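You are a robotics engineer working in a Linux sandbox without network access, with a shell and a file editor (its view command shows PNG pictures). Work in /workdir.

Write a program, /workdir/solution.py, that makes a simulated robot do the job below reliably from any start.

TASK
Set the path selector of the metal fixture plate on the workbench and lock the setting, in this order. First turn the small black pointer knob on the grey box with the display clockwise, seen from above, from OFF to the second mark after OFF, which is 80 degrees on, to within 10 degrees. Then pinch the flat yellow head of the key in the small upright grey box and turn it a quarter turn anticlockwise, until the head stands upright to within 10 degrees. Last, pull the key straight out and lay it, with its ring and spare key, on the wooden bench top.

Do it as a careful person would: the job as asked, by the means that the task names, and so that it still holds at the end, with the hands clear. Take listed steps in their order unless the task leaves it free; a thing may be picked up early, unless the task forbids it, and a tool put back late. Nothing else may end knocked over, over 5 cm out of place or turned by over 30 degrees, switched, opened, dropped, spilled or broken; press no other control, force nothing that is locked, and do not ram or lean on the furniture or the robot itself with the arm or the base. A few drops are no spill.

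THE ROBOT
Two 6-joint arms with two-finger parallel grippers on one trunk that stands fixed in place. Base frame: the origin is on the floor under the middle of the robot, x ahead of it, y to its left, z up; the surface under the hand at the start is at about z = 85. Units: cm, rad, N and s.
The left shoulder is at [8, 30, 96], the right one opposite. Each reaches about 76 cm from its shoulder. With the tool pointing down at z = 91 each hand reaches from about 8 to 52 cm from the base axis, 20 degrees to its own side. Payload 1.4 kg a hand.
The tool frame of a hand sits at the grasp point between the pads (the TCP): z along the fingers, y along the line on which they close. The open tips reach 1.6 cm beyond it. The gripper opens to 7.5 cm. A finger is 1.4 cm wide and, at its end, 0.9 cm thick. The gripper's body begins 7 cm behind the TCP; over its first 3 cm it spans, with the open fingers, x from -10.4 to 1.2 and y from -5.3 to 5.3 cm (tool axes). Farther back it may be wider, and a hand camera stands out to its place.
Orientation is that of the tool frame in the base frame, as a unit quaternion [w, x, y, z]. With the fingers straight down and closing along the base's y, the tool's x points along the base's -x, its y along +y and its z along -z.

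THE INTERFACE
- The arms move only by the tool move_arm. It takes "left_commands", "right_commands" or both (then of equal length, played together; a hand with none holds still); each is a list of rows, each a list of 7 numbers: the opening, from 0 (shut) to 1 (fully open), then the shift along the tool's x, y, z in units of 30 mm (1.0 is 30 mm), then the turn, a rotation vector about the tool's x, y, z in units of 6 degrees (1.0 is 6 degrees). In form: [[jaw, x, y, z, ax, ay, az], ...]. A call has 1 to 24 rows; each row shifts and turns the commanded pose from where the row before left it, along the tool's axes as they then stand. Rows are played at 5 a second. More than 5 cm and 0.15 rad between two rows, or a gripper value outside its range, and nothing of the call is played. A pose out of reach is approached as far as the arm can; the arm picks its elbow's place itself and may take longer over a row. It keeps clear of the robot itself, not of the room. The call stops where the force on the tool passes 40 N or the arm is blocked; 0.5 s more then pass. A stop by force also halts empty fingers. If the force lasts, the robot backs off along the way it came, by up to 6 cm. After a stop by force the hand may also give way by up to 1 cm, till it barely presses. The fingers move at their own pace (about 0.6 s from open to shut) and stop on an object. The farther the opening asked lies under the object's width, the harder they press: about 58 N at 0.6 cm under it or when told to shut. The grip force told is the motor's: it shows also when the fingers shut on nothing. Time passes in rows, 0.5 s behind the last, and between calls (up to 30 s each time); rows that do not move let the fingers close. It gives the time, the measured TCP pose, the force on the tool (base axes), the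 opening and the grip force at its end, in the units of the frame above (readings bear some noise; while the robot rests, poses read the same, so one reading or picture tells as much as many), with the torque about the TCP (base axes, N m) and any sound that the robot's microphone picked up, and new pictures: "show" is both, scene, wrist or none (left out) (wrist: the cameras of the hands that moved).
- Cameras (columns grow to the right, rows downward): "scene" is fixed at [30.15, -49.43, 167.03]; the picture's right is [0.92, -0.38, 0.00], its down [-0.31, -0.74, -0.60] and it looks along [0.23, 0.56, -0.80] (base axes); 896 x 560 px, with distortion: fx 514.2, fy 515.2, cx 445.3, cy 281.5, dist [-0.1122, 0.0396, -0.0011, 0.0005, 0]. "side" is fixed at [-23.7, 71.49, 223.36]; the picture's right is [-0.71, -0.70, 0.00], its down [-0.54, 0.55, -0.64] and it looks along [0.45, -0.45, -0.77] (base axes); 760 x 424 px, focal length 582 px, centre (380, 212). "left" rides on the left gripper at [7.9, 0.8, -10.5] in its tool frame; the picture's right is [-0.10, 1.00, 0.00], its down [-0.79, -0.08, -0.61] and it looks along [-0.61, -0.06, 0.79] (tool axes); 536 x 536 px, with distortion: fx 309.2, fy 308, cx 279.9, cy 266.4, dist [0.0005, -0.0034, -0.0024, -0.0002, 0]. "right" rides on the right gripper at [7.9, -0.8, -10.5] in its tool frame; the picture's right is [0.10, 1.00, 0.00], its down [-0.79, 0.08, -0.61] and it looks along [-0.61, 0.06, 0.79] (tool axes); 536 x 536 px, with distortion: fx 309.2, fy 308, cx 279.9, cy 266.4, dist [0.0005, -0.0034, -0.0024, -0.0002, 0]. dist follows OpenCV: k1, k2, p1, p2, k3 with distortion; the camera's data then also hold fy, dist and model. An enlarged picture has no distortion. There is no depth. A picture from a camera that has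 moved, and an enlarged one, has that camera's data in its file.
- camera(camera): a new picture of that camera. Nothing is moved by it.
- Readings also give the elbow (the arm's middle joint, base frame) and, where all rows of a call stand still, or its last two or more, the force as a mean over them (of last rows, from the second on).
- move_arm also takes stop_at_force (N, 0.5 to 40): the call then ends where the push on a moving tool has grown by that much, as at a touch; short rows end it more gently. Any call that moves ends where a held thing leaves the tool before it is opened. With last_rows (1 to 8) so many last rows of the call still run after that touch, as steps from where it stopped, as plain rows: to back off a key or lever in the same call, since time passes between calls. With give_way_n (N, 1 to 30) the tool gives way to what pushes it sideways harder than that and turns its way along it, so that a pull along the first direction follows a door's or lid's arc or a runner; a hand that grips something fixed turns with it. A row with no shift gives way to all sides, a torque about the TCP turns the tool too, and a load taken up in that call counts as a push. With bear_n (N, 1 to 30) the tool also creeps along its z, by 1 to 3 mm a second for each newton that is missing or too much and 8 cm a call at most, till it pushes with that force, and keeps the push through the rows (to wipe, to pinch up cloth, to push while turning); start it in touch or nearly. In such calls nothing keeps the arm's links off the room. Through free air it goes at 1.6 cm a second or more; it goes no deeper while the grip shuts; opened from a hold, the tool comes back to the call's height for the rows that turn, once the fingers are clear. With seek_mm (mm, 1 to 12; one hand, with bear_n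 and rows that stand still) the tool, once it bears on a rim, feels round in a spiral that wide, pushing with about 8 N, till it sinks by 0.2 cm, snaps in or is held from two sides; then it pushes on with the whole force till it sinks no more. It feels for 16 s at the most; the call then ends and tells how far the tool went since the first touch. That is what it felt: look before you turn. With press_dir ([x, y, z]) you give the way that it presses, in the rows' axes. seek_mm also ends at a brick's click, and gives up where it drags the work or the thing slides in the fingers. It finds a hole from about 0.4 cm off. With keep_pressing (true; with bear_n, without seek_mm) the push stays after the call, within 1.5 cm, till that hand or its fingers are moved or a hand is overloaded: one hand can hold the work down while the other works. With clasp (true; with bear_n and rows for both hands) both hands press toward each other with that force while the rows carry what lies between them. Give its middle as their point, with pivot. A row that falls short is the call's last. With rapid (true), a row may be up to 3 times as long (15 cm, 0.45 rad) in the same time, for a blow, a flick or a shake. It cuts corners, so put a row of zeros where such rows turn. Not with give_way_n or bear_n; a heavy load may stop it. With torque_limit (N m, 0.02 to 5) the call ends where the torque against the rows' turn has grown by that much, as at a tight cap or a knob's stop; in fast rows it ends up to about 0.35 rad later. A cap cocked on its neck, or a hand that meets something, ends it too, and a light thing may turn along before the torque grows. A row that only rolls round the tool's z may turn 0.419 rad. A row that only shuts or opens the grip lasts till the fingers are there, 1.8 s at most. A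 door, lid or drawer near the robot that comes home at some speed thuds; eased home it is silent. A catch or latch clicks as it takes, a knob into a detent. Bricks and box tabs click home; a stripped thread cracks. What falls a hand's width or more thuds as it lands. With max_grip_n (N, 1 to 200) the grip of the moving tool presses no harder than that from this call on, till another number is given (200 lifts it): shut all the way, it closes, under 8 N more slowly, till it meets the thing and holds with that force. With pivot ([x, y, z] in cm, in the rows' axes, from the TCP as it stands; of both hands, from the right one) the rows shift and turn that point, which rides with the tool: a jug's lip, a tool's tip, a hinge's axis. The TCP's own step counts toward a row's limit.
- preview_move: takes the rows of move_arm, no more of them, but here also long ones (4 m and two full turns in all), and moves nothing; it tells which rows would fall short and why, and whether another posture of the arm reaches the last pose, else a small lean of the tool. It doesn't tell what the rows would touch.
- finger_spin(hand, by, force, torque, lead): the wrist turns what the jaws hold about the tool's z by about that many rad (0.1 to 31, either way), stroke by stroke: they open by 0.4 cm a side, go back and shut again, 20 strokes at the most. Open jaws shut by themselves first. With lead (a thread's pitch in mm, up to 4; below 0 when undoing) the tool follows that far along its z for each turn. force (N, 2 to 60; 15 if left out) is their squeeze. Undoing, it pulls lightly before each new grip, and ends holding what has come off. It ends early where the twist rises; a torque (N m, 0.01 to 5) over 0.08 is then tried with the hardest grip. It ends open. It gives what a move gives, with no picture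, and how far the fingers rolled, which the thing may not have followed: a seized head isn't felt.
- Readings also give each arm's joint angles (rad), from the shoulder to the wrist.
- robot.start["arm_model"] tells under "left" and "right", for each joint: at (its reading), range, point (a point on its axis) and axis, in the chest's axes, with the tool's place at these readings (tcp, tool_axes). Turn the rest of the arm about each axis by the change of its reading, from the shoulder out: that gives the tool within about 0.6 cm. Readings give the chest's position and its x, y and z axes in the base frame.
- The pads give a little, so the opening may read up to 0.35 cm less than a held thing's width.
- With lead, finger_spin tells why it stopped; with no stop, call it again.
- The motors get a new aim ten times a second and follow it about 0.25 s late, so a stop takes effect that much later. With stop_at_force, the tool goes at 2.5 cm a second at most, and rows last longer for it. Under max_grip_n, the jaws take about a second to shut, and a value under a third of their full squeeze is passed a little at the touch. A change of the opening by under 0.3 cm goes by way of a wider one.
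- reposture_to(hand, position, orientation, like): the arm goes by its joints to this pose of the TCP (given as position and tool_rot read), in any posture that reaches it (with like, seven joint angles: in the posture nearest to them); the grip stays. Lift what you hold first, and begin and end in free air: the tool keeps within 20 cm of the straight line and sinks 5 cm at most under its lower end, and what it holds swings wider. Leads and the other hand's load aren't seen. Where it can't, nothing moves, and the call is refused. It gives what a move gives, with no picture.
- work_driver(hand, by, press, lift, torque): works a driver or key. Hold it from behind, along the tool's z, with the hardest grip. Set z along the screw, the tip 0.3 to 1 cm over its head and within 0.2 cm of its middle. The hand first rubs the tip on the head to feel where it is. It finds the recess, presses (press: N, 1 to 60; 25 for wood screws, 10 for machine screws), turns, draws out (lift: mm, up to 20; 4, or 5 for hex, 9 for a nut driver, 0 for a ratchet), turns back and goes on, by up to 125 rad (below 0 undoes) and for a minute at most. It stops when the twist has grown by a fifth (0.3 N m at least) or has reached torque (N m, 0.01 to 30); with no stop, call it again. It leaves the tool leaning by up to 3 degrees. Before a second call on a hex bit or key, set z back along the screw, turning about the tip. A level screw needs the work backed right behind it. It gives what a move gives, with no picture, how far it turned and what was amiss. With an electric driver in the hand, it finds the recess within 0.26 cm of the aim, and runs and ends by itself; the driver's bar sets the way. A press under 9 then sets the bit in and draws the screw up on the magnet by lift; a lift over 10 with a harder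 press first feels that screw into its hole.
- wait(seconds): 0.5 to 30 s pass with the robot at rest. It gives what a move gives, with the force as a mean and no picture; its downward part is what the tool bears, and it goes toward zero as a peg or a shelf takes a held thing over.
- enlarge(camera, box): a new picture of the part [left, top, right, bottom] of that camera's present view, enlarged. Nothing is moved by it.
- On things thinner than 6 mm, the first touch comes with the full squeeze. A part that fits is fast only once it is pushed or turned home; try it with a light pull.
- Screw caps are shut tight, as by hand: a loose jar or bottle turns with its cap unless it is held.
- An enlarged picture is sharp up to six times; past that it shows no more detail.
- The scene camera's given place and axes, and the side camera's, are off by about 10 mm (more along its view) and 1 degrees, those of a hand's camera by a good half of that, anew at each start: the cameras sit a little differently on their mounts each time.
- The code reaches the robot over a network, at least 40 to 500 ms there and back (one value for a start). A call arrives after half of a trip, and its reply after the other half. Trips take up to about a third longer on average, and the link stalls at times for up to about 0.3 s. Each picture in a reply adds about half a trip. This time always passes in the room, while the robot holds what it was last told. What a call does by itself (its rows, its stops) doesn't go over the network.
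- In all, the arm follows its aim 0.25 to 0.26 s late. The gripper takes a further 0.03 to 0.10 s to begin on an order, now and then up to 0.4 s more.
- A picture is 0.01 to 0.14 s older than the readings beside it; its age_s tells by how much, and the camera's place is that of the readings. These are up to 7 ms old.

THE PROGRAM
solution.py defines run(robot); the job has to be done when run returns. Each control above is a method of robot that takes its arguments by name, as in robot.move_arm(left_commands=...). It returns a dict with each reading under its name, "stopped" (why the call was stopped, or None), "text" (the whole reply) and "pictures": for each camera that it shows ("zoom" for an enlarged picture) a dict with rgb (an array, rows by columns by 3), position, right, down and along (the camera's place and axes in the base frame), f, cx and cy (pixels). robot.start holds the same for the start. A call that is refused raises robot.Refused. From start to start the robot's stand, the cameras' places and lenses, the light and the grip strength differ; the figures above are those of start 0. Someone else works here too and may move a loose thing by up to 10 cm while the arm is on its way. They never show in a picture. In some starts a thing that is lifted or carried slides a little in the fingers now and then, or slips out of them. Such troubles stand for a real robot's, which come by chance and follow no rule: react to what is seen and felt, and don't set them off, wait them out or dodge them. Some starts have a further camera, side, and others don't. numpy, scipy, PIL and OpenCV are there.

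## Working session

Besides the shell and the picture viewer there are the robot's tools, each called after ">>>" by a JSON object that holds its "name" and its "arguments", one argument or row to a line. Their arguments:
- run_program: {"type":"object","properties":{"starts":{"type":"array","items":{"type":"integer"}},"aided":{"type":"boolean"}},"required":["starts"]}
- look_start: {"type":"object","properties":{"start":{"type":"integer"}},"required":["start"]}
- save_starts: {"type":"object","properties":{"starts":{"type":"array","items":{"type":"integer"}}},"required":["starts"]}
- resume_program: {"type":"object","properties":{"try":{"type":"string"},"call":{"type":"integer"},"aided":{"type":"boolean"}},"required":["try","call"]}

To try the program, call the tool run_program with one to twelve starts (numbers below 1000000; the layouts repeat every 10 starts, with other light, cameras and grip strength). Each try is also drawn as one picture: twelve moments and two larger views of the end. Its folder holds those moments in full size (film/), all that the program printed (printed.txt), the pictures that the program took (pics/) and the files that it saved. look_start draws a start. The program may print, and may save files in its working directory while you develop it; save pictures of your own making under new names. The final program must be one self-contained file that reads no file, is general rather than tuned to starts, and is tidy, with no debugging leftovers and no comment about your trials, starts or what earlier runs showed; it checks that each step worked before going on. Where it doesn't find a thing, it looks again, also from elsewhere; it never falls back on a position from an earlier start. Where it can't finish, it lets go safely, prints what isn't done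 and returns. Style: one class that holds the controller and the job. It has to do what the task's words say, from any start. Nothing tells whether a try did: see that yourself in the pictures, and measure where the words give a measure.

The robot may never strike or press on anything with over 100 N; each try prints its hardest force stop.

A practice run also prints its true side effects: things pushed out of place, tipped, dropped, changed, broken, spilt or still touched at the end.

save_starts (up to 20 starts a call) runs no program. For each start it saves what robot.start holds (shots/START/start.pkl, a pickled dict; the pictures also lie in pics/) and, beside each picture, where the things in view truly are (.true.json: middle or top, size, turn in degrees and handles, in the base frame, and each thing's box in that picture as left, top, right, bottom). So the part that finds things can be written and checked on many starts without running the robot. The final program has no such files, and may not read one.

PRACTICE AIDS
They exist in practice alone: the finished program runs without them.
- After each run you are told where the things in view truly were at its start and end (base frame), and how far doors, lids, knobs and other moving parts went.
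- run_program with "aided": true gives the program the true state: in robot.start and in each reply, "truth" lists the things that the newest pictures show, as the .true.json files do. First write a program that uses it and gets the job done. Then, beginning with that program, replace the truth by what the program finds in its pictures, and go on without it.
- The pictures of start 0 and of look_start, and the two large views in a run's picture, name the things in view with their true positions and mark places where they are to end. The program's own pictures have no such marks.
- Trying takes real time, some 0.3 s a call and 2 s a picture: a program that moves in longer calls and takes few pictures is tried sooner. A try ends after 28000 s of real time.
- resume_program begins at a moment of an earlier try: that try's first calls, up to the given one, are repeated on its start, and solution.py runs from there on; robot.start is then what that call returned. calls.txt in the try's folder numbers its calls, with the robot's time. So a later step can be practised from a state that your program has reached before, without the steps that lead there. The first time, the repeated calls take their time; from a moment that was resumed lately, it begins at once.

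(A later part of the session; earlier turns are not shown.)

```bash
def arm_pose(model, joints):
    """The tool in the chest's frame at these joint angles."""
    link = np.eye(4)
    for angle, at, point, axis in zip(joints, model["at"], model["point"], model["axis"]):
        link = link @ shift(point) @ turn(np.multiply(axis, np.degrees(angle - at))) @ inv(shift(point))
    return link @ pose_of(model["tcp"], np.transpose(model["tool_axes"]))


def arm_joints(model, pose, like):
    """Joint angles, close to the given ones, that bring the tool to a pose in the chest's frame."""
    return least_squares(lambda q: np.r_[np.concatenate(gap(arm_pose(model, q), pose)), 0.3 * (q - like)], like).x


# ---- Solids and their outlines ----

def solid(points, shade=PLAIN, pose=np.eye(4)):
    """The convex solid round some points, with its faces' planes and the two faces at each edge."""
    points = carry(pose, points)
    hull = ConvexHull(points)
    face, corner = np.nonzero(hull.neighbors > np.arange(len(hull.neighbors))[:, None])
    planes = hull.equations[np.c_[face, hull.neighbors[face, corner]]]
    ends = hull.simplices[face[:, None], (corner[:, None] + [1, 2]) % 3]
    bent = np.sum(planes[:, 0, :3] * planes[:, 1, :3], axis=1) < 0.9999
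    return {"planes": np.unique(hull.equations.round(6), axis=0), "sides": planes[bent],
            "points": points, "ends": ends[bent], "shade": shade}


def block(xs, ys, zs, shade=PLAIN, pose=np.eye(4), fillet=0.0):
    angles = np.radians([0, 30, 60, 90])
    octant = np.array([(np.cos(a) * np.cos(b), np.sin(a) * np.cos(b), np.sin(b)) for a in angles for b in angles])
    corners = zip(product(xs, ys, zs), product((-1, 1), repeat=3))
    return solid(np.concatenate([corner + fillet * (octant - 1) * signs for corner, signs in corners]), shade, pose)


def drum(middle, profile, shade=PLAIN, pose=np.eye(4)):
    """Round solid about an axis along z; the profile lists (z, radius)."""
    angles = np.arange(24) * np.pi / 12
    points = [(middle[0] + r * np.cos(a), middle[1] + r * np.sin(a), z) for z, r in profile for a in angles]
    return solid(points, shade, pose)


def hidden(solids, eye, points):
    """Which of the points lie behind one of the solids, seen from the eye."""
    rays = points - eye
    reach = 1 - 0.12 / norm(rays, axis=1)
    covered = np.zeros(len(points), bool)
    for body in solids:
        slope = rays @ body["planes"][:, :3].T + 1e-12
        crossing = -(body["planes"] @ np.r_[eye, 1] + 0.03) / slope
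        enter = np.where(slope < 0, crossing, 0).max(axis=1)
        leave = np.where(slope > 0, crossing, np.inf).min(axis=1)
        covered |= enter < np.minimum(leave, reach)
    return covered


def edge_samples(a, b, count, outward, shade):
    """Rows for points along an edge: place, direction, way out of the solid, shade."""
    return [np.r_[a + (b - a) * (k + 0.5) / count, (b - a) / norm(b - a), outward, shade] for k in range(count)]


def outline(solids, eye, focal, others=()):
    """Samples about 4 px apart on the solids' visible edges; the others only hide them."""
    rows = []
    for body in solids:
        facing = body["sides"] @ np.r_[eye, 1] > 0
        normals = body["sides"][..., :3]
        rim = facing[:, 0] != facing[:, 1]
        crease = facing.all(axis=1) & (np.sum(normals[:, 0] * normals[:, 1], axis=1) < 0.5)
        for k in np.flatnonzero(rim | (crease & (body["shade"] == PLAIN))):
            a, b = body["points"][body["ends"][k]]
            length = norm(b - a) * focal / max(norm((a + b) / 2 - eye), 10)
            dither = k * 0.618 % 1  # gives short edges their fair share of samples
            rows += edge_samples(a, b, int(length / 4 + dither), normals[k].sum(axis=0), body["shade"])
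    rows = np.reshape(rows, (-1, 10))
    return rows[~hidden([*solids, *others], eye, rows[:, :3])]


def finger_edges(opening):
    """Edge samples of the two fingertips as the hand's camera sees them, in the tool frame."""
    corners = [(-3.46, 0.03, -2.38), (-0.66, 0.03, 1.6), (0.66, 0.03, 1.6), (0.66, 0.3, 1.6), (0.66, 0.71, -0.74)]
    outward = np.array([(0, -1, 0), (0, -1, 0), (1, 0, 1), (0, 1, 0)])
    rows = []
    for side in ((1, 1, 1), (1, -1, 1)):
        line = np.add(corners, (0, opening / 2, 0)) * side
        for a, b, count, out in zip(line, line[1:], (30, 8, 3, 22), outward * side):
            rows += edge_samples(a, b, count, out, DARK)
    return np.array(rows)


def gripper_solids(tool, opening):
    """Slightly bulky stand-ins for the fingers and the gripper's body, for what they hide."""
    finger = [*product((-0.9, 0.9), (-0.2, 0.6), [1.9]), *product((-7, 1.2), (-0.2, 3.2), [-6])]
    fingers = [solid(np.add(finger, (0, opening / 2, 0)) * (1, side, 1), pose=tool) for side in (1, -1)]
    return [*fingers, block((-10.4, 1.8), (-6.5, 6.5), (-12, -5.5), pose=tool)]
EOF
cat > fix.py <<'EOF'


# ---- The fixture's shape ----
# Its frame: origin on the bench under the middle of the plate's front edge, x to the back, y left, z up.

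PLATE_TOP = 1.65
POSTS = [(6.5, 16, 7.5), (20.5, 15, 17.5), (10.5, 6, 11.5), (22, 2, 22.5), (5.5, -4, 6.5), (17.5, -6, 14.5)]
LABELS = [(3.61, 16), (17.61, 15), (10.5, 2.42), (19.11, 2), (2.61, -4), (14.61, -6)]
BUTTON = (6, -18.8)
KNOB = shift((7.5, -13.5, 0))
KNOB_OFF, KNOB_WANTED = 60, -20  # headings of the pointer
KEYHOLE = shift((0, 6, 9.13))
KNOB_VIEWS = [KNOB @ turn((0, 0, heading)) @ tool_pose((-back, 0, up), 0, 48)
              for heading, back, up in ((22, 12.5, 17), (35, 17, 20), (5, 15, 15))]
KEY_VIEWS = [tool_pose((x, y, 14), heading, 62)
             for x, y, heading in ((-20, 8, -10), (-18, 19, -35), (-21, 0, 5), (-29, 14, -20))]


def fixture_solids():
    solids = [
        block((0.09, 26.86), (-21.88, 21.88), (0, PLATE_TOP)),
        block((3.12, 6.7), (2.79, 9.21), (PLATE_TOP, 12.15), fillet=0.32),  # key box
        drum((0, 0), [(1.39, 1.13), (1.95, 1.32), (3.12, 1.32)], DARK, KEYHOLE @ turn((0, 90, 0))),
        block((3.0, 24.0), (-20.99, -10.02), (PLATE_TOP, 6.16), fillet=0.54),  # display box
        block((13.03, 17.16), (-20.15, -10.86), (6.16, 6.35), DARK),
        block((13.59, 16.6), (-19.8, -11.21), (6.35, 6.36), LIGHT),
        drum(BUTTON, [(6.16, 1.51), (6.9, 1.4)], DARK),
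        drum(BUTTON, [(6.9, 1.1), (7.0, 1.1)], LIGHT),
        drum((0, 0), [(6.16, 1.39), (6.68, 1.38)], DARK, KNOB),
    ]
    for x, y, top in POSTS:  # foot, shaft, blue collar, pad
        solids += [
            drum((x, y), [(PLATE_TOP, 1.59), (2.11, 1.59)]),
            drum((x, y), [(2.11, 0.89), (top - 2.87, 0.89)]),
            drum((x, y), [(top - 2.87, 1.78), (top - 1.14, 1.78), (top - 0.94, 0.83)], DARK),
            drum((x, y), [(top - 0.48, 1.39), (top, 1.39)]),
        ]
    for x, y in LABELS:
        solids.append(block((x - 0.81, x + 0.81), (y - 1.5, y + 1.5), (PLATE_TOP, PLATE_TOP + 0.01), LIGHT))
    return solids


def knob_bar(heading):
    return block((-1.67, 1.67), (-0.44, 0.44), (6.68, 8.03), DARK, KNOB @ turn((0, 0, heading)), 0.31)


def key_frame(angle, out):
    """Frame of the key, turned anticlockwise from level by an angle and drawn out by so many cm."""
    return KEYHOLE @ shift((-out, 0, 0)) @ turn((-angle, 0, 0))


def key_head(angle, out):
    half = [(-1.39, 0.6), (-0.9, 1.02), (0.28, 1.02), (0.72, 0.4)]
    corners = [(x, side * y, z) for (x, y), side, z in product(half, (1, -1), (-0.18, 0.18))]
    return solid(corners, PLAIN, key_frame(angle, out))
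EOF
cat > find.py <<'EOF'


# ---- Pictures ----

def camera_pose(picture):
    axes = np.c_[picture["right"], picture["down"], picture["along"]]
    return pose_of(picture["position"], Rotation.from_matrix(axes).as_matrix())


def project(picture, camera, points):
    """Pixels of the points, for a camera at that pose; far outside the picture for those behind it."""
    local = (np.asarray(points, float) - camera[:3, 3]) @ camera[:3, :3]
    ahead = local[..., 2] > np.maximum(0.5, np.hypot(local[..., 0], local[..., 1]) / 1.5)
    depth = np.where(ahead, local[..., 2], 1e9)
    x, y = local[..., 0] / depth, local[..., 1] / depth
    k1, k2, p1, p2, k3 = picture.get("dist", np.zeros(5))
    r2 = x * x + y * y
    radial = 1 + r2 * (k1 + r2 * (k2 + r2 * k3))
    u = (x * radial + 2 * p1 * x * y + p2 * (r2 + 2 * x * x)) * picture["f"] + picture["cx"]
    v = (y * radial + 2 * p2 * x * y + p1 * (r2 + 2 * y * y)) * picture.get("fy", picture["f"]) + picture["cy"]
    return np.where(ahead[..., None], np.stack([u, v], axis=-1), -1e4)


def within(picture, pixels):
    size = np.array(picture["rgb"].shape[1::-1])
    return np.all((pixels >= 3) & (pixels < size - 3), axis=-1)


def sample(picture, camera, values, points):
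    """The values, one for each pixel, at the points' places in the picture; 0 outside it."""
    pixels = project(picture, camera, points)
    seen = within(picture, pixels)
    columns, rows = np.moveaxis(np.rint(pixels).astype(int), -1, 0) * seen
    return values[rows, columns] * seen


def find_edges(picture, camera, samples, reach):
    """Searches across each sample's edge. Gives the samples in view, their normals in the picture,
    and for each pixel step along the normal the offset and the strength of an edge there."""
    pixels = project(picture, camera, samples[:, :3])
    along = project(picture, camera, samples[:, :3] + 0.01 * samples[:, 3:6]) - pixels
    outward = project(picture, camera, samples[:, :3] + 0.01 * samples[:, 6:9]) - pixels
    length = norm(along, axis=1)
    seen = within(picture, pixels) & (length > 1e-3)
    samples, pixels, along = samples[seen], pixels[seen], along[seen] / length[seen, None]
    normals = along[:, ::-1] * [1, -1]
    normals *= np.where(np.sum(normals * outward[seen], axis=1) < 0, -1, 1)[:, None]
    if not len(samples):
        return samples, normals, np.zeros((0, 1)), np.zeros((0, 1))
    steps = np.arange(-reach - 2, reach + 3)
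    image = cv2.GaussianBlur(picture["rgb"].astype(np.float32), (0, 0), 0.6)
    profile = 0
    for slide in (-1.5, 0, 1.5):
        grid = ((pixels + slide * along)[:, None] + steps[:, None] * normals[:, None]).astype(np.float32)
        profile += cv2.remap(image, grid, None, cv2.INTER_LINEAR, borderMode=cv2.BORDER_REPLICATE) / 3
    change = profile[:, 2:] - profile[:, :-2]
    size = norm(change, axis=2)
    before, middle, after = size[:, :-2], size[:, 1:-1], size[:, 2:]
    peak = (middle > before) & (middle >= after) & (samples[:, 9:10] * change[:, 1:-1].sum(axis=2) <= 0)
    offsets = steps[2:-2] + 0.5 * (after - before) / np.where(peak, 2 * middle - before - after + 1e-6, np.inf)
    contrast = middle / (profile[:, 2:-2].mean(axis=2) + 25)
    return samples, normals, offsets, peak * contrast ** 2 / (contrast ** 2 + 0.15 ** 2)


def edge_score(picture, camera, samples):
    """How well the samples lie on edges of the picture, from 0 to 1."""
    _, _, offsets, strength = find_edges(picture, camera, samples, 5)
    return np.sum(np.max(strength * np.exp(-offsets ** 2 / 8), axis=1)) / max(len(samples), 1)


def align(picture, camera, samples, spread, blurs, expected=None):
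    """Moves the camera's pose until the model's edge samples lie on edges of the picture.
    spread (cm, degrees) says how far it is thought to be from the expected pose; blurs are the
    search widths in px, wide to narrow. Gives the pose and the share of samples that lie on an edge."""
    expected = camera if expected is None else expected
    trust = np.diag(np.repeat(spread, 3) ** -2.0)
    nudges = [shift(d[:3]) @ turn(d[3:]) for d in 1e-3 * np.eye(6)]
    for blur in blurs:
        seen, normals, offsets, strength = find_edges(picture, camera, samples, 3 * blur + 1)
        if len(seen) < 50:
            return camera, 0.0
        pixels = project(picture, camera, seen[:, :3])
        moves = [project(picture, camera @ nudge, seen[:, :3]) - pixels for nudge in nudges]
        slopes = np.sum(moves * normals, axis=2).T / 1e-3
        slopes[np.abs(slopes).max(axis=1) > 1e5] = 0
        home = np.concatenate(gap(camera, expected))
        step = np.zeros(6)
        for _ in range(6):
            pull = strength * np.exp(-0.5 * ((offsets - (slopes @ step)[:, None]) / blur) ** 2)
            total = pull.sum(axis=1)
            weighted = slopes.T * (total / (total + 0.2) / (2 + blur) ** 2)
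            wanted = np.sum(pull * offsets, axis=1) / (total + 1e-9)
            step = np.linalg.solve(weighted @ slopes + trust, weighted @ wanted + trust @ home)
        camera = camera @ shift(step[:3]) @ turn(step[3:])
    return camera, np.mean(np.any((strength > 0.3) & (np.abs(offsets - (slopes @ step)[:, None]) < 1.2), axis=1))


def overlap(picture, camera, body, mask):
    """Intersection over union of a solid's silhouette and a mask of the picture."""
    corners = cv2.convexHull(np.rint(project(picture, camera, body["points"])).astype(np.int32))
    silhouette = cv2.fillConvexPoly(np.zeros(mask.shape, np.uint8), corners, 1) > 0
    return np.count_nonzero(silhouette & mask) / max(np.count_nonzero(silhouette | mask), 1)


def colour_maps(rgb):
    """How yellow and how blue each pixel is, from 0 to 1, with the picture's colour cast taken out."""
    image = cv2.GaussianBlur(rgb.astype(np.float32), (0, 0), 1.0)
    greyish = np.ptp(image, axis=2) < 0.25 * image.max(axis=2) + 1
    cast = image[greyish].sum(axis=0, dtype=float) + 1
    red, green, blue = np.moveaxis(image * (cast.mean() / cast), 2, 0)
    yellowness = (np.minimum(red, green) - blue - 0.5 * np.abs(red - green)) / (green + 15)
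    blueness = (blue - np.maximum(red, green)) / (blue + 15)
    return np.clip(3 * yellowness - 0.75, 0, 1), np.clip(4 * blueness - 0.3, 0, 1)


def likely_places(picture):
    """Poses of the fixture on the bench that fit the picture's yellow and blue spots, the best first."""
    camera = camera_pose(picture)
    grid = np.mgrid[35:80:0.75, -35:35:0.75, BENCH_HEIGHT:BENCH_HEIGHT + 1].reshape(3, -1).T
    yaws = np.arange(-45, 45.1, 2.5)
    scale = picture["f"] / norm(camera[:3, 3] - grid.mean(axis=0))
    yellow, blue = (cv2.GaussianBlur(colour, (0, 0), 0.7 * scale) - cv2.GaussianBlur(colour, (0, 0), 3 * scale)
                    for colour in colour_maps(picture["rgb"]))
    spots = [(yellow, (*BUTTON, 7.0)), (yellow, KEYHOLE[:3, 3])] + [(blue, (x, y, top - 2.2)) for x, y, top in POSTS]
    scores = np.zeros((len(yaws), len(grid)))
    for (k, yaw), (colour, spot) in product(enumerate(yaws), spots):
        scores[k] += np.sqrt(sample(picture, camera, colour, grid + carry(turn((0, 0, yaw)), spot)).clip(0))
    for _ in range(4):
        k, m = np.unravel_index(scores.argmax(), scores.shape)
        yield shift(grid[m]) @ turn((0, 0, yaws[k]))
        scores[np.ix_(np.abs(yaws - yaws[k]) < 6, norm(grid - grid[m], axis=1) < 3)] = 0


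def free_spot(picture, camera):
    """The spot in front of the plate, near the lock if it can be, with the most bare wood round it."""
    red, green, blue = np.moveaxis(cv2.GaussianBlur(picture["rgb"].astype(np.float32), (0, 0), 1.5), 2, 0)
    wood = (red > 0.97 * green) & (green > 1.08 * blue) & (red < 2.8 * blue) & (green > 0.6 * red)
    area = np.mgrid[-6:5:0.25, -4:8:0.25, 0:1].reshape(3, -1).T
    spots = [(-11, y) for y in (3, 7, -1, 11, 15)]
    return max(spots, key=lambda spot: min(sample(picture, camera, wood, area + (*spot, 0)).mean(), 0.98))
EOF
cat > dbg.py <<'EOF'


import pickle
np.set_printoptions(precision=2,suppress=True,linewidth=190)
OUT=[]
def say(*a): OUT.append(' '.join(map(str,a)))
class Dbg(SelectorJob):
    def __init__(s,robot):
        s.log=[]; s.truth={t['name']:t for t in robot.start.get('truth') or []}; super().__init__(robot); s.goal=np.eye(4)
    def tr(s):
        t=s.truth
        return '' if not t else ' T%s %s'%([t[k]['now'] for k in ('path selector','fixture key switch','fixture key ring','plain spare fixture key') if k in t],t.get('fixture key',{}).get('centre'))
    def call(s,c,**kw):
        r=super().call(c,**kw)
        for t in r.get('truth') or []: s.truth[t['name']]=t
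        s.log.append((c,kw,dict(r),dict(s.aim)))
        if c=='move_arm':
            ex=[l[:150] for l in r['text'].split('\n') if not l.startswith(('left','right','time_s','chest','truth'))]
            if ex: say('   >>',len(s.log),ex)
        return r
    def fit_view(s,h,P,parts,sweep):
        T=s.where(h); c,q=super().fit_view(h,P,parts,sweep); T2=c@inv(s.mount[h]); L=s.state; g=s.goal
        smp=outline([*s.solids,*parts],c[:3,3],P['f'],gripper_solids(T2,s.width(h)))
        s.log[-1][2].update(cam=c,smp=smp,exp=T@s.mount[h],mount=s.mount[h],q=q,sweep=sweep)
        say('%3d %s sw%-2d q%.2f'%(len(s.log),h[0],sweep,q),'at',T2[:3,3],'d',T2[:3,3]-T[:3,3],gap(T,T2)[1].round(0),'err',T2[:3,3]-g[:3,3],gap(g,T2)[1].round(0),'F',np.round(L[h+'_ft_force']).astype(int),'w',s.width(h),s.tr())
        return c,q
    def as_read(s,h,p): s.goal=p; return super().as_read(h,p)
    def set_fingers(s,h,o,**k):
        super().set_fingers(h,o,**k); say('%3d fingers'%len(s.log),h,'%.1f'%o,'->',s.width(h),s.state[h+'_gripper_force'],'at',s.where(h)[:3,3],s.tr())
    def knob_heading(s):
        h=super().knob_heading(); say('KNOB',h,s.tr()); return h
    def twist_key(s,w,t):
        r=super().twist_key(w,t); say('KEY',w,'%.1f'%r); return r
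    def find_key(s):
        r=super().find_key(); say('FIND',*r,s.tr()); return r
def run(robot):
    j=Dbg(robot)
    try: j.run()
    finally: pickle.dump(j.log,open('log.pkl','wb')); open('trace.txt','w').write('\n'.join(OUT)+'\n')
EOF
sh mk.sh dbg.py; cat > toff.py <<'EOF'
import sys,pickle,time,glob
exec(open('../solution.py').read())
J=SelectorJob.__new__(SelectorJob); J.solids=fixture_solids()
for run in sorted(glob.glob('../runs/009*')):
    L=pickle.load(open(run+'/log.pkl','rb')); R=[r for n,kw,r,_ in L if 'cam' in r and kw['camera']=='left']
    for r in(R[0],R[-1]):
        P=r['pictures']['left']; print(run,free_spot(P,r['cam']),end=' ')
        t=time.time(); print(np.array(J.fixture_in(P)),'%.1f'%(time.time()-t))
EOF
python3 toff.py
```

```text
../runs/009_start1 (-11, 3) [58.   -1.69  0.52] 1.1
../runs/009_start1 (-11, 7) None 1.3
../runs/009_start2 (-11, 3) None 1.0
../runs/009_start2 (-11, 7) None 1.0
../runs/009_start6 (-11, 3) None 1.1
../runs/009_start6 (-11, 7) None 1.1
../runs/009_start7 (-11, 3) None 1.2
../runs/009_start7 (-11, 11) None 1.2
```

```bash
cd /workdir; ls; ls dev; wc -l dev/*.py solution.py
```

```text
dev
pics
runs
shots
solution.py
start0
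ba.py
chk.py
ctl0.py
dbg.py
e1.py
e2.py
e3.py
e4.py
e5.py
e6.py
endv.py
find.py
fing.py
fit1.py
fix.py
fric.py
groups.pkl
job.py
job_v1.py
kin.py
lib.py
m1.json
m2.json
meas.py
mk.sh
model.py
mont.py
pic.py
show.py
tfind.py
toff.py
trk.py
views.pkl
vis.py
vis_old.py
    43 dev/ba.py
    24 dev/chk.py
   103 dev/ctl0.py
    39 dev/dbg.py
    24 dev/e1.py
    12 dev/e2.py
    24 dev/e3.py
    18 dev/e4.py
    25 dev/e5.py
    19 dev/e6.py
    12 dev/endv.py
   140 dev/find.py
    43 dev/fing.py
    21 dev/fit1.py
    55 dev/fix.py
    13 dev/fric.py
   435 dev/job.py
   308 dev/job_v1.py
    49 dev/kin.py
    58 dev/lib.py
    41 dev/meas.py
    26 dev/model.py
    10 dev/mont.py
    10 dev/pic.py
     8 dev/show.py
    23 dev/tfind.py
     8 dev/toff.py
    24 dev/trk.py
   152 dev/vis.py
   193 dev/vis_old.py
   821 solution.py
  2781 total
```

```bash
cd /workdir; cat dev/vis.py dev/fix.py dev/find.py
```

```text
"""Sets the fixture's path selector, locks it with the key and lays the key on the bench.

Lengths are in cm and angles in degrees, but for joint angles (rad). Poses are 4 x 4 matrices."""
from contextlib import suppress
from itertools import product

import cv2
import numpy as np
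from numpy.linalg import inv, norm
from scipy.optimize import least_squares
from scipy.spatial import ConvexHull
from scipy.spatial.transform import Rotation

HANDS = ("left", "right")
BENCH_HEIGHT = 85.0
FULL_OPENING = 7.5
FINGER_CORNER = (0.66, 0, 1.6)  # where a finger's straight edge meets its tip, in the tool frame
JOINT_LAG = np.array([4, 15, 0, 8, 7, 5, 3]) / 1000  # by which friction makes each joint trail its aim
GOOD_FIT = 0.55  # share of the model's edges that must be found in a picture
DARK, PLAIN, LIGHT = -1, 0, 1  # how a part looks against what lies round it


# ---- Poses ----

def pose_of(position, axes):
    pose = np.eye(4)
    pose[:3, :3], pose[:3, 3] = axes, position
    return pose


def shift(offset):
    return pose_of(offset, np.eye(3))


def turn(rotation_vector):
    return pose_of(0, Rotation.from_rotvec(rotation_vector, degrees=True).as_matrix())


def carry(pose, points):
    return np.asarray(points, float) @ pose[:3, :3].T + pose[:3, 3]


def gap(start, end):
    """Shift and rotation vector from one pose to another, in the first one's axes."""
    step = inv(start) @ end
    return step[:3, 3], Rotation.from_matrix(step[:3, :3]).as_rotvec(degrees=True)


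def arc(start, end):
    """Angles from just after start to end, at most 4 degrees apart."""
    return np.linspace(start, end, 2 + int(abs(end - start) / 4))[1:]


def tool_pose(position, heading, dip):
    """Tool at a place, fingers closing level, pointing along a heading and so many degrees below level."""
    return shift(position) @ turn((0, 0, heading)) @ turn((0, 90 + dip, 0))


def arm_pose(model, joints):
    """The tool in the chest's frame at these joint angles."""
    link = np.eye(4)
    for angle, at, point, axis in zip(joints, model["at"], model["point"], model["axis"]):
        link = link @ shift(point) @ turn(np.multiply(axis, np.degrees(angle - at))) @ inv(shift(point))
    return link @ pose_of(model["tcp"], np.transpose(model["tool_axes"]))


def arm_joints(model, pose, like):
    """Joint angles, close to the given ones, that bring the tool to a pose in the chest's frame."""
    return least_squares(lambda q: np.r_[np.concatenate(gap(arm_pose(model, q), pose)), 0.3 * (q - like)], like).x


# ---- Solids and their outlines ----

def solid(points, shade=PLAIN, pose=np.eye(4)):
    """The convex solid round some points, with its faces' planes and the two faces at each edge."""
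    points = carry(pose, points)
    hull = ConvexHull(points)
    face, corner = np.nonzero(hull.neighbors > np.arange(len(hull.neighbors))[:, None])
    planes = hull.equations[np.c_[face, hull.neighbors[face, corner]]]
    ends = hull.simplices[face[:, None], (corner[:, None] + [1, 2]) % 3]
    bent = np.sum(planes[:, 0, :3] * planes[:, 1, :3], axis=1) < 0.9999
    return {"planes": np.unique(hull.equations.round(6), axis=0), "sides": planes[bent],
            "points": points, "ends": ends[bent], "shade": shade}


def block(xs, ys, zs, shade=PLAIN, pose=np.eye(4), fillet=0.0):
    angles = np.radians([0, 30, 60, 90])
    octant = np.array([(np.cos(a) * np.cos(b), np.sin(a) * np.cos(b), np.sin(b)) for a in angles for b in angles])
    corners = zip(product(xs, ys, zs), product((-1, 1), repeat=3))
    return solid(np.concatenate([corner + fillet * (octant - 1) * signs for corner, signs in corners]), shade, pose)


def drum(middle, profile, shade=PLAIN, pose=np.eye(4)):
    """Round solid about an axis along z; the profile lists (z, radius)."""
    angles = np.arange(24) * np.pi / 12
    points = [(middle[0] + r * np.cos(a), middle[1] + r * np.sin(a), z) for z, r in profile for a in angles]
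    return solid(points, shade, pose)


def hidden(solids, eye, points):
    """Which of the points lie behind one of the solids, seen from the eye."""
    rays = points - eye
    reach = 1 - 0.12 / norm(rays, axis=1)
    covered = np.zeros(len(points), bool)
    for body in solids:
        slope = rays @ body["planes"][:, :3].T + 1e-12
        crossing = -(body["planes"] @ np.r_[eye, 1] + 0.03) / slope
        enter = np.where(slope < 0, crossing, 0).max(axis=1)
        leave = np.where(slope > 0, crossing, np.inf).min(axis=1)
        covered |= enter < np.minimum(leave, reach)
    return covered


def edge_samples(a, b, count, outward, shade):
    """Rows for points along an edge: place, direction, way out of the solid, shade."""
    return [np.r_[a + (b - a) * (k + 0.5) / count, (b - a) / norm(b - a), outward, shade] for k in range(count)]


def outline(solids, eye, focal, others=()):
    """Samples about 4 px apart on the solids' visible edges; the others only hide them."""
    rows = []
    for body in solids:
        facing = body["sides"] @ np.r_[eye, 1] > 0
        normals = body["sides"][..., :3]
        rim = facing[:, 0] != facing[:, 1]
        crease = facing.all(axis=1) & (np.sum(normals[:, 0] * normals[:, 1], axis=1) < 0.5)
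        for k in np.flatnonzero(rim | (crease & (body["shade"] == PLAIN))):
            a, b = body["points"][body["ends"][k]]
            length = norm(b - a) * focal / max(norm((a + b) / 2 - eye), 10)
            dither = k * 0.618 % 1  # gives short edges their fair share of samples
            rows += edge_samples(a, b, int(length / 4 + dither), normals[k].sum(axis=0), body["shade"])
    rows = np.reshape(rows, (-1, 10))
    return rows[~hidden([*solids, *others], eye, rows[:, :3])]


def finger_edges(opening):
    """Edge samples of the two fingertips as the hand's camera sees them, in the tool frame."""
    corners = [(-3.46, 0.03, -2.38), (-0.66, 0.03, 1.6), (0.66, 0.03, 1.6), (0.66, 0.3, 1.6), (0.66, 0.71, -0.74)]
    outward = np.array([(0, -1, 0), (0, -1, 0), (1, 0, 1), (0, 1, 0)])
    rows = []
    for side in ((1, 1, 1), (1, -1, 1)):
        line = np.add(corners, (0, opening / 2, 0)) * side
        for a, b, count, out in zip(line, line[1:], (30, 8, 3, 22), outward * side):
            rows += edge_samples(a, b, count, out, DARK)
    return np.array(rows)


def gripper_solids(tool, opening):
    """Slightly bulky stand-ins for the fingers and the gripper's body, for what they hide."""
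    finger = [*product((-0.9, 0.9), (-0.2, 0.6), [1.9]), *product((-7, 1.2), (-0.2, 3.2), [-6])]
    fingers = [solid(np.add(finger, (0, opening / 2, 0)) * (1, side, 1), pose=tool) for side in (1, -1)]
    return [*fingers, block((-10.4, 1.8), (-6.5, 6.5), (-12, -5.5), pose=tool)]


# ---- The fixture's shape ----
# Its frame: origin on the bench under the middle of the plate's front edge, x to the back, y left, z up.

PLATE_TOP = 1.65
POSTS = [(6.5, 16, 7.5), (20.5, 15, 17.5), (10.5, 6, 11.5), (22, 2, 22.5), (5.5, -4, 6.5), (17.5, -6, 14.5)]
LABELS = [(3.61, 16), (17.61, 15), (10.5, 2.42), (19.11, 2), (2.61, -4), (14.61, -6)]
BUTTON = (6, -18.8)
KNOB = shift((7.5, -13.5, 0))
KNOB_OFF, KNOB_WANTED = 60, -20  # headings of the pointer
KEYHOLE = shift((0, 6, 9.13))
KNOB_VIEWS = [KNOB @ turn((0, 0, heading)) @ tool_pose((-back, 0, up), 0, 48)
              for heading, back, up in ((22, 12.5, 17), (35, 17, 20), (5, 15, 15))]
KEY_VIEWS = [tool_pose((x, y, 14), heading, 62)
             for x, y, heading in ((-20, 8, -10), (-18, 19, -35), (-21, 0, 5), (-29, 14, -20))]


def fixture_solids():
    solids = [
        block((0.09, 26.86), (-21.88, 21.88), (0, PLATE_TOP)),
        block((3.12, 6.7), (2.79, 9.21), (PLATE_TOP, 12.15), fillet=0.32),  # key box
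        drum((0, 0), [(1.39, 1.13), (1.95, 1.32), (3.12, 1.32)], DARK, KEYHOLE @ turn((0, 90, 0))),
        block((3.0, 24.0), (-20.99, -10.02), (PLATE_TOP, 6.16), fillet=0.54),  # display box
        block((13.03, 17.16), (-20.15, -10.86), (6.16, 6.35), DARK),
        block((13.59, 16.6), (-19.8, -11.21), (6.35, 6.36), LIGHT),
        drum(BUTTON, [(6.16, 1.51), (6.9, 1.4)], DARK),
        drum(BUTTON, [(6.9, 1.1), (7.0, 1.1)], LIGHT),
        drum((0, 0), [(6.16, 1.39), (6.68, 1.38)], DARK, KNOB),
    ]
    for x, y, top in POSTS:  # foot, shaft, blue collar, pad
        solids += [
            drum((x, y), [(PLATE_TOP, 1.59), (2.11, 1.59)]),
            drum((x, y), [(2.11, 0.89), (top - 2.87, 0.89)]),
            drum((x, y), [(top - 2.87, 1.78), (top - 1.14, 1.78), (top - 0.94, 0.83)], DARK),
            drum((x, y), [(top - 0.48, 1.39), (top, 1.39)]),
        ]
    for x, y in LABELS:
        solids.append(block((x - 0.81, x + 0.81), (y - 1.5, y + 1.5), (PLATE_TOP, PLATE_TOP + 0.01), LIGHT))
    return solids


def knob_bar(heading):
    return block((-1.67, 1.67), (-0.44, 0.44), (6.68, 8.03), DARK, KNOB @ turn((0, 0, heading)), 0.31)


def key_frame(angle, out):
    """Frame of the key, turned anticlockwise from level by an angle and drawn out by so many cm."""
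    return KEYHOLE @ shift((-out, 0, 0)) @ turn((-angle, 0, 0))


def key_head(angle, out):
    half = [(-1.39, 0.6), (-0.9, 1.02), (0.28, 1.02), (0.72, 0.4)]
    corners = [(x, side * y, z) for (x, y), side, z in product(half, (1, -1), (-0.18, 0.18))]
    return solid(corners, PLAIN, key_frame(angle, out))


# ---- Pictures ----

def camera_pose(picture):
    axes = np.c_[picture["right"], picture["down"], picture["along"]]
    return pose_of(picture["position"], Rotation.from_matrix(axes).as_matrix())


def project(picture, camera, points):
    """Pixels of the points, for a camera at that pose; far outside the picture for those behind it."""
    local = (np.asarray(points, float) - camera[:3, 3]) @ camera[:3, :3]
    ahead = local[..., 2] > np.maximum(0.5, np.hypot(local[..., 0], local[..., 1]) / 1.5)
    depth = np.where(ahead, local[..., 2], 1e9)
    x, y = local[..., 0] / depth, local[..., 1] / depth
    k1, k2, p1, p2, k3 = picture.get("dist", np.zeros(5))
    r2 = x * x + y * y
    radial = 1 + r2 * (k1 + r2 * (k2 + r2 * k3))
    u = (x * radial + 2 * p1 * x * y + p2 * (r2 + 2 * x * x)) * picture["f"] + picture["cx"]
    v = (y * radial + 2 * p2 * x * y + p1 * (r2 + 2 * y * y)) * picture.get("fy", picture["f"]) + picture["cy"]
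    return np.where(ahead[..., None], np.stack([u, v], axis=-1), -1e4)


def within(picture, pixels):
    size = np.array(picture["rgb"].shape[1::-1])
    return np.all((pixels >= 3) & (pixels < size - 3), axis=-1)


def sample(picture, camera, values, points):
    """The values, one for each pixel, at the points' places in the picture; 0 outside it."""
    pixels = project(picture, camera, points)
    seen = within(picture, pixels)
    columns, rows = np.moveaxis(np.rint(pixels).astype(int), -1, 0) * seen
    return values[rows, columns] * seen


def find_edges(picture, camera, samples, reach):
    """Searches across each sample's edge. Gives the samples in view, their normals in the picture,
    and for each pixel step along the normal the offset and the strength of an edge there."""
    pixels = project(picture, camera, samples[:, :3])
    along = project(picture, camera, samples[:, :3] + 0.01 * samples[:, 3:6]) - pixels
    outward = project(picture, camera, samples[:, :3] + 0.01 * samples[:, 6:9]) - pixels
    length = norm(along, axis=1)
    seen = within(picture, pixels) & (length > 1e-3)
    samples, pixels, along = samples[seen], pixels[seen], along[seen] / length[seen, None]
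    normals = along[:, ::-1] * [1, -1]
    normals *= np.where(np.sum(normals * outward[seen], axis=1) < 0, -1, 1)[:, None]
    if not len(samples):
        return samples, normals, np.zeros((0, 1)), np.zeros((0, 1))
    steps = np.arange(-reach - 2, reach + 3)
    image = cv2.GaussianBlur(picture["rgb"].astype(np.float32), (0, 0), 0.6)
    profile = 0
    for slide in (-1.5, 0, 1.5):
        grid = ((pixels + slide * along)[:, None] + steps[:, None] * normals[:, None]).astype(np.float32)
        profile += cv2.remap(image, grid, None, cv2.INTER_LINEAR, borderMode=cv2.BORDER_REPLICATE) / 3
    change = profile[:, 2:] - profile[:, :-2]
    size = norm(change, axis=2)
    before, middle, after = size[:, :-2], size[:, 1:-1], size[:, 2:]
    peak = (middle > before) & (middle >= after) & (samples[:, 9:10] * change[:, 1:-1].sum(axis=2) <= 0)
    offsets = steps[2:-2] + 0.5 * (after - before) / np.where(peak, 2 * middle - before - after + 1e-6, np.inf)
    contrast = middle / (profile[:, 2:-2].mean(axis=2) + 25)
    return samples, normals, offsets, peak * contrast ** 2 / (contrast ** 2 + 0.15 ** 2)


def edge_score(picture, camera, samples):
    """How well the samples lie on edges of the picture, from 0 to 1."""
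    _, _, offsets, strength = find_edges(picture, camera, samples, 5)
    return np.sum(np.max(strength * np.exp(-offsets ** 2 / 8), axis=1)) / max(len(samples), 1)


def align(picture, camera, samples, spread, blurs, expected=None):
    """Moves the camera's pose until the model's edge samples lie on edges of the picture.
    spread (cm, degrees) says how far it is thought to be from the expected pose; blurs are the
    search widths in px, wide to narrow. Gives the pose and the share of samples that lie on an edge."""
    expected = camera if expected is None else expected
    trust = np.diag(np.repeat(spread, 3) ** -2.0)
    nudges = [shift(d[:3]) @ turn(d[3:]) for d in 1e-3 * np.eye(6)]
    for blur in blurs:
        seen, normals, offsets, strength = find_edges(picture, camera, samples, 3 * blur + 1)
        if len(seen) < 50:
            return camera, 0.0
        pixels = project(picture, camera, seen[:, :3])
        moves = [project(picture, camera @ nudge, seen[:, :3]) - pixels for nudge in nudges]
        slopes = np.sum(moves * normals, axis=2).T / 1e-3
        slopes[np.abs(slopes).max(axis=1) > 1e5] = 0
        home = np.concatenate(gap(camera, expected))
        step = np.zeros(6)
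        for _ in range(6):
            pull = strength * np.exp(-0.5 * ((offsets - (slopes @ step)[:, None]) / blur) ** 2)
            total = pull.sum(axis=1)
            weighted = slopes.T * (total / (total + 0.2) / (2 + blur) ** 2)
            wanted = np.sum(pull * offsets, axis=1) / (total + 1e-9)
            step = np.linalg.solve(weighted @ slopes + trust, weighted @ wanted + trust @ home)
        camera = camera @ shift(step[:3]) @ turn(step[3:])
    return camera, np.mean(np.any((strength > 0.3) & (np.abs(offsets - (slopes @ step)[:, None]) < 1.2), axis=1))


def overlap(picture, camera, body, mask):
    """Intersection over union of a solid's silhouette and a mask of the picture."""
    corners = cv2.convexHull(np.rint(project(picture, camera, body["points"])).astype(np.int32))
    silhouette = cv2.fillConvexPoly(np.zeros(mask.shape, np.uint8), corners, 1) > 0
    return np.count_nonzero(silhouette & mask) / max(np.count_nonzero(silhouette | mask), 1)


def colour_maps(rgb):
    """How yellow and how blue each pixel is, from 0 to 1, with the picture's colour cast taken out."""
    image = cv2.GaussianBlur(rgb.astype(np.float32), (0, 0), 1.0)
    greyish = np.ptp(image, axis=2) < 0.25 * image.max(axis=2) + 1
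    cast = image[greyish].sum(axis=0, dtype=float) + 1
    red, green, blue = np.moveaxis(image * (cast.mean() / cast), 2, 0)
    yellowness = (np.minimum(red, green) - blue - 0.5 * np.abs(red - green)) / (green + 15)
    blueness = (blue - np.maximum(red, green)) / (blue + 15)
    return np.clip(3 * yellowness - 0.75, 0, 1), np.clip(4 * blueness - 0.3, 0, 1)


def likely_places(picture):
    """Poses of the fixture on the bench that fit the picture's yellow and blue spots, the best first."""
    camera = camera_pose(picture)
    grid = np.mgrid[35:80:0.75, -35:35:0.75, BENCH_HEIGHT:BENCH_HEIGHT + 1].reshape(3, -1).T
    yaws = np.arange(-45, 45.1, 2.5)
    scale = picture["f"] / norm(camera[:3, 3] - grid.mean(axis=0))
    yellow, blue = (cv2.GaussianBlur(colour, (0, 0), 0.7 * scale) - cv2.GaussianBlur(colour, (0, 0), 3 * scale)
                    for colour in colour_maps(picture["rgb"]))
    spots = [(yellow, (*BUTTON, 7.0)), (yellow, KEYHOLE[:3, 3])] + [(blue, (x, y, top - 2.2)) for x, y, top in POSTS]
    scores = np.zeros((len(yaws), len(grid)))
    for (k, yaw), (colour, spot) in product(enumerate(yaws), spots):
        scores[k] += np.sqrt(sample(picture, camera, colour, grid + carry(turn((0, 0, yaw)), spot)).clip(0))
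    for _ in range(4):
        k, m = np.unravel_index(scores.argmax(), scores.shape)
        yield shift(grid[m]) @ turn((0, 0, yaws[k]))
        scores[np.ix_(np.abs(yaws - yaws[k]) < 6, norm(grid - grid[m], axis=1) < 3)] = 0


def free_spot(picture, camera):
    """The spot in front of the plate, near the lock if it can be, with the most bare wood round it."""
    red, green, blue = np.moveaxis(cv2.GaussianBlur(picture["rgb"].astype(np.float32), (0, 0), 1.5), 2, 0)
    wood = (red > 0.97 * green) & (green > 1.08 * blue) & (red < 2.8 * blue) & (green > 0.6 * red)
    area = np.mgrid[-6:5:0.25, -4:8:0.25, 0:1].reshape(3, -1).T
    spots = [(-11, y) for y in (3, 7, -1, 11, 15)]
    return max(spots, key=lambda spot: min(sample(picture, camera, wood, area + (*spot, 0)).mean(), 0.98))
```

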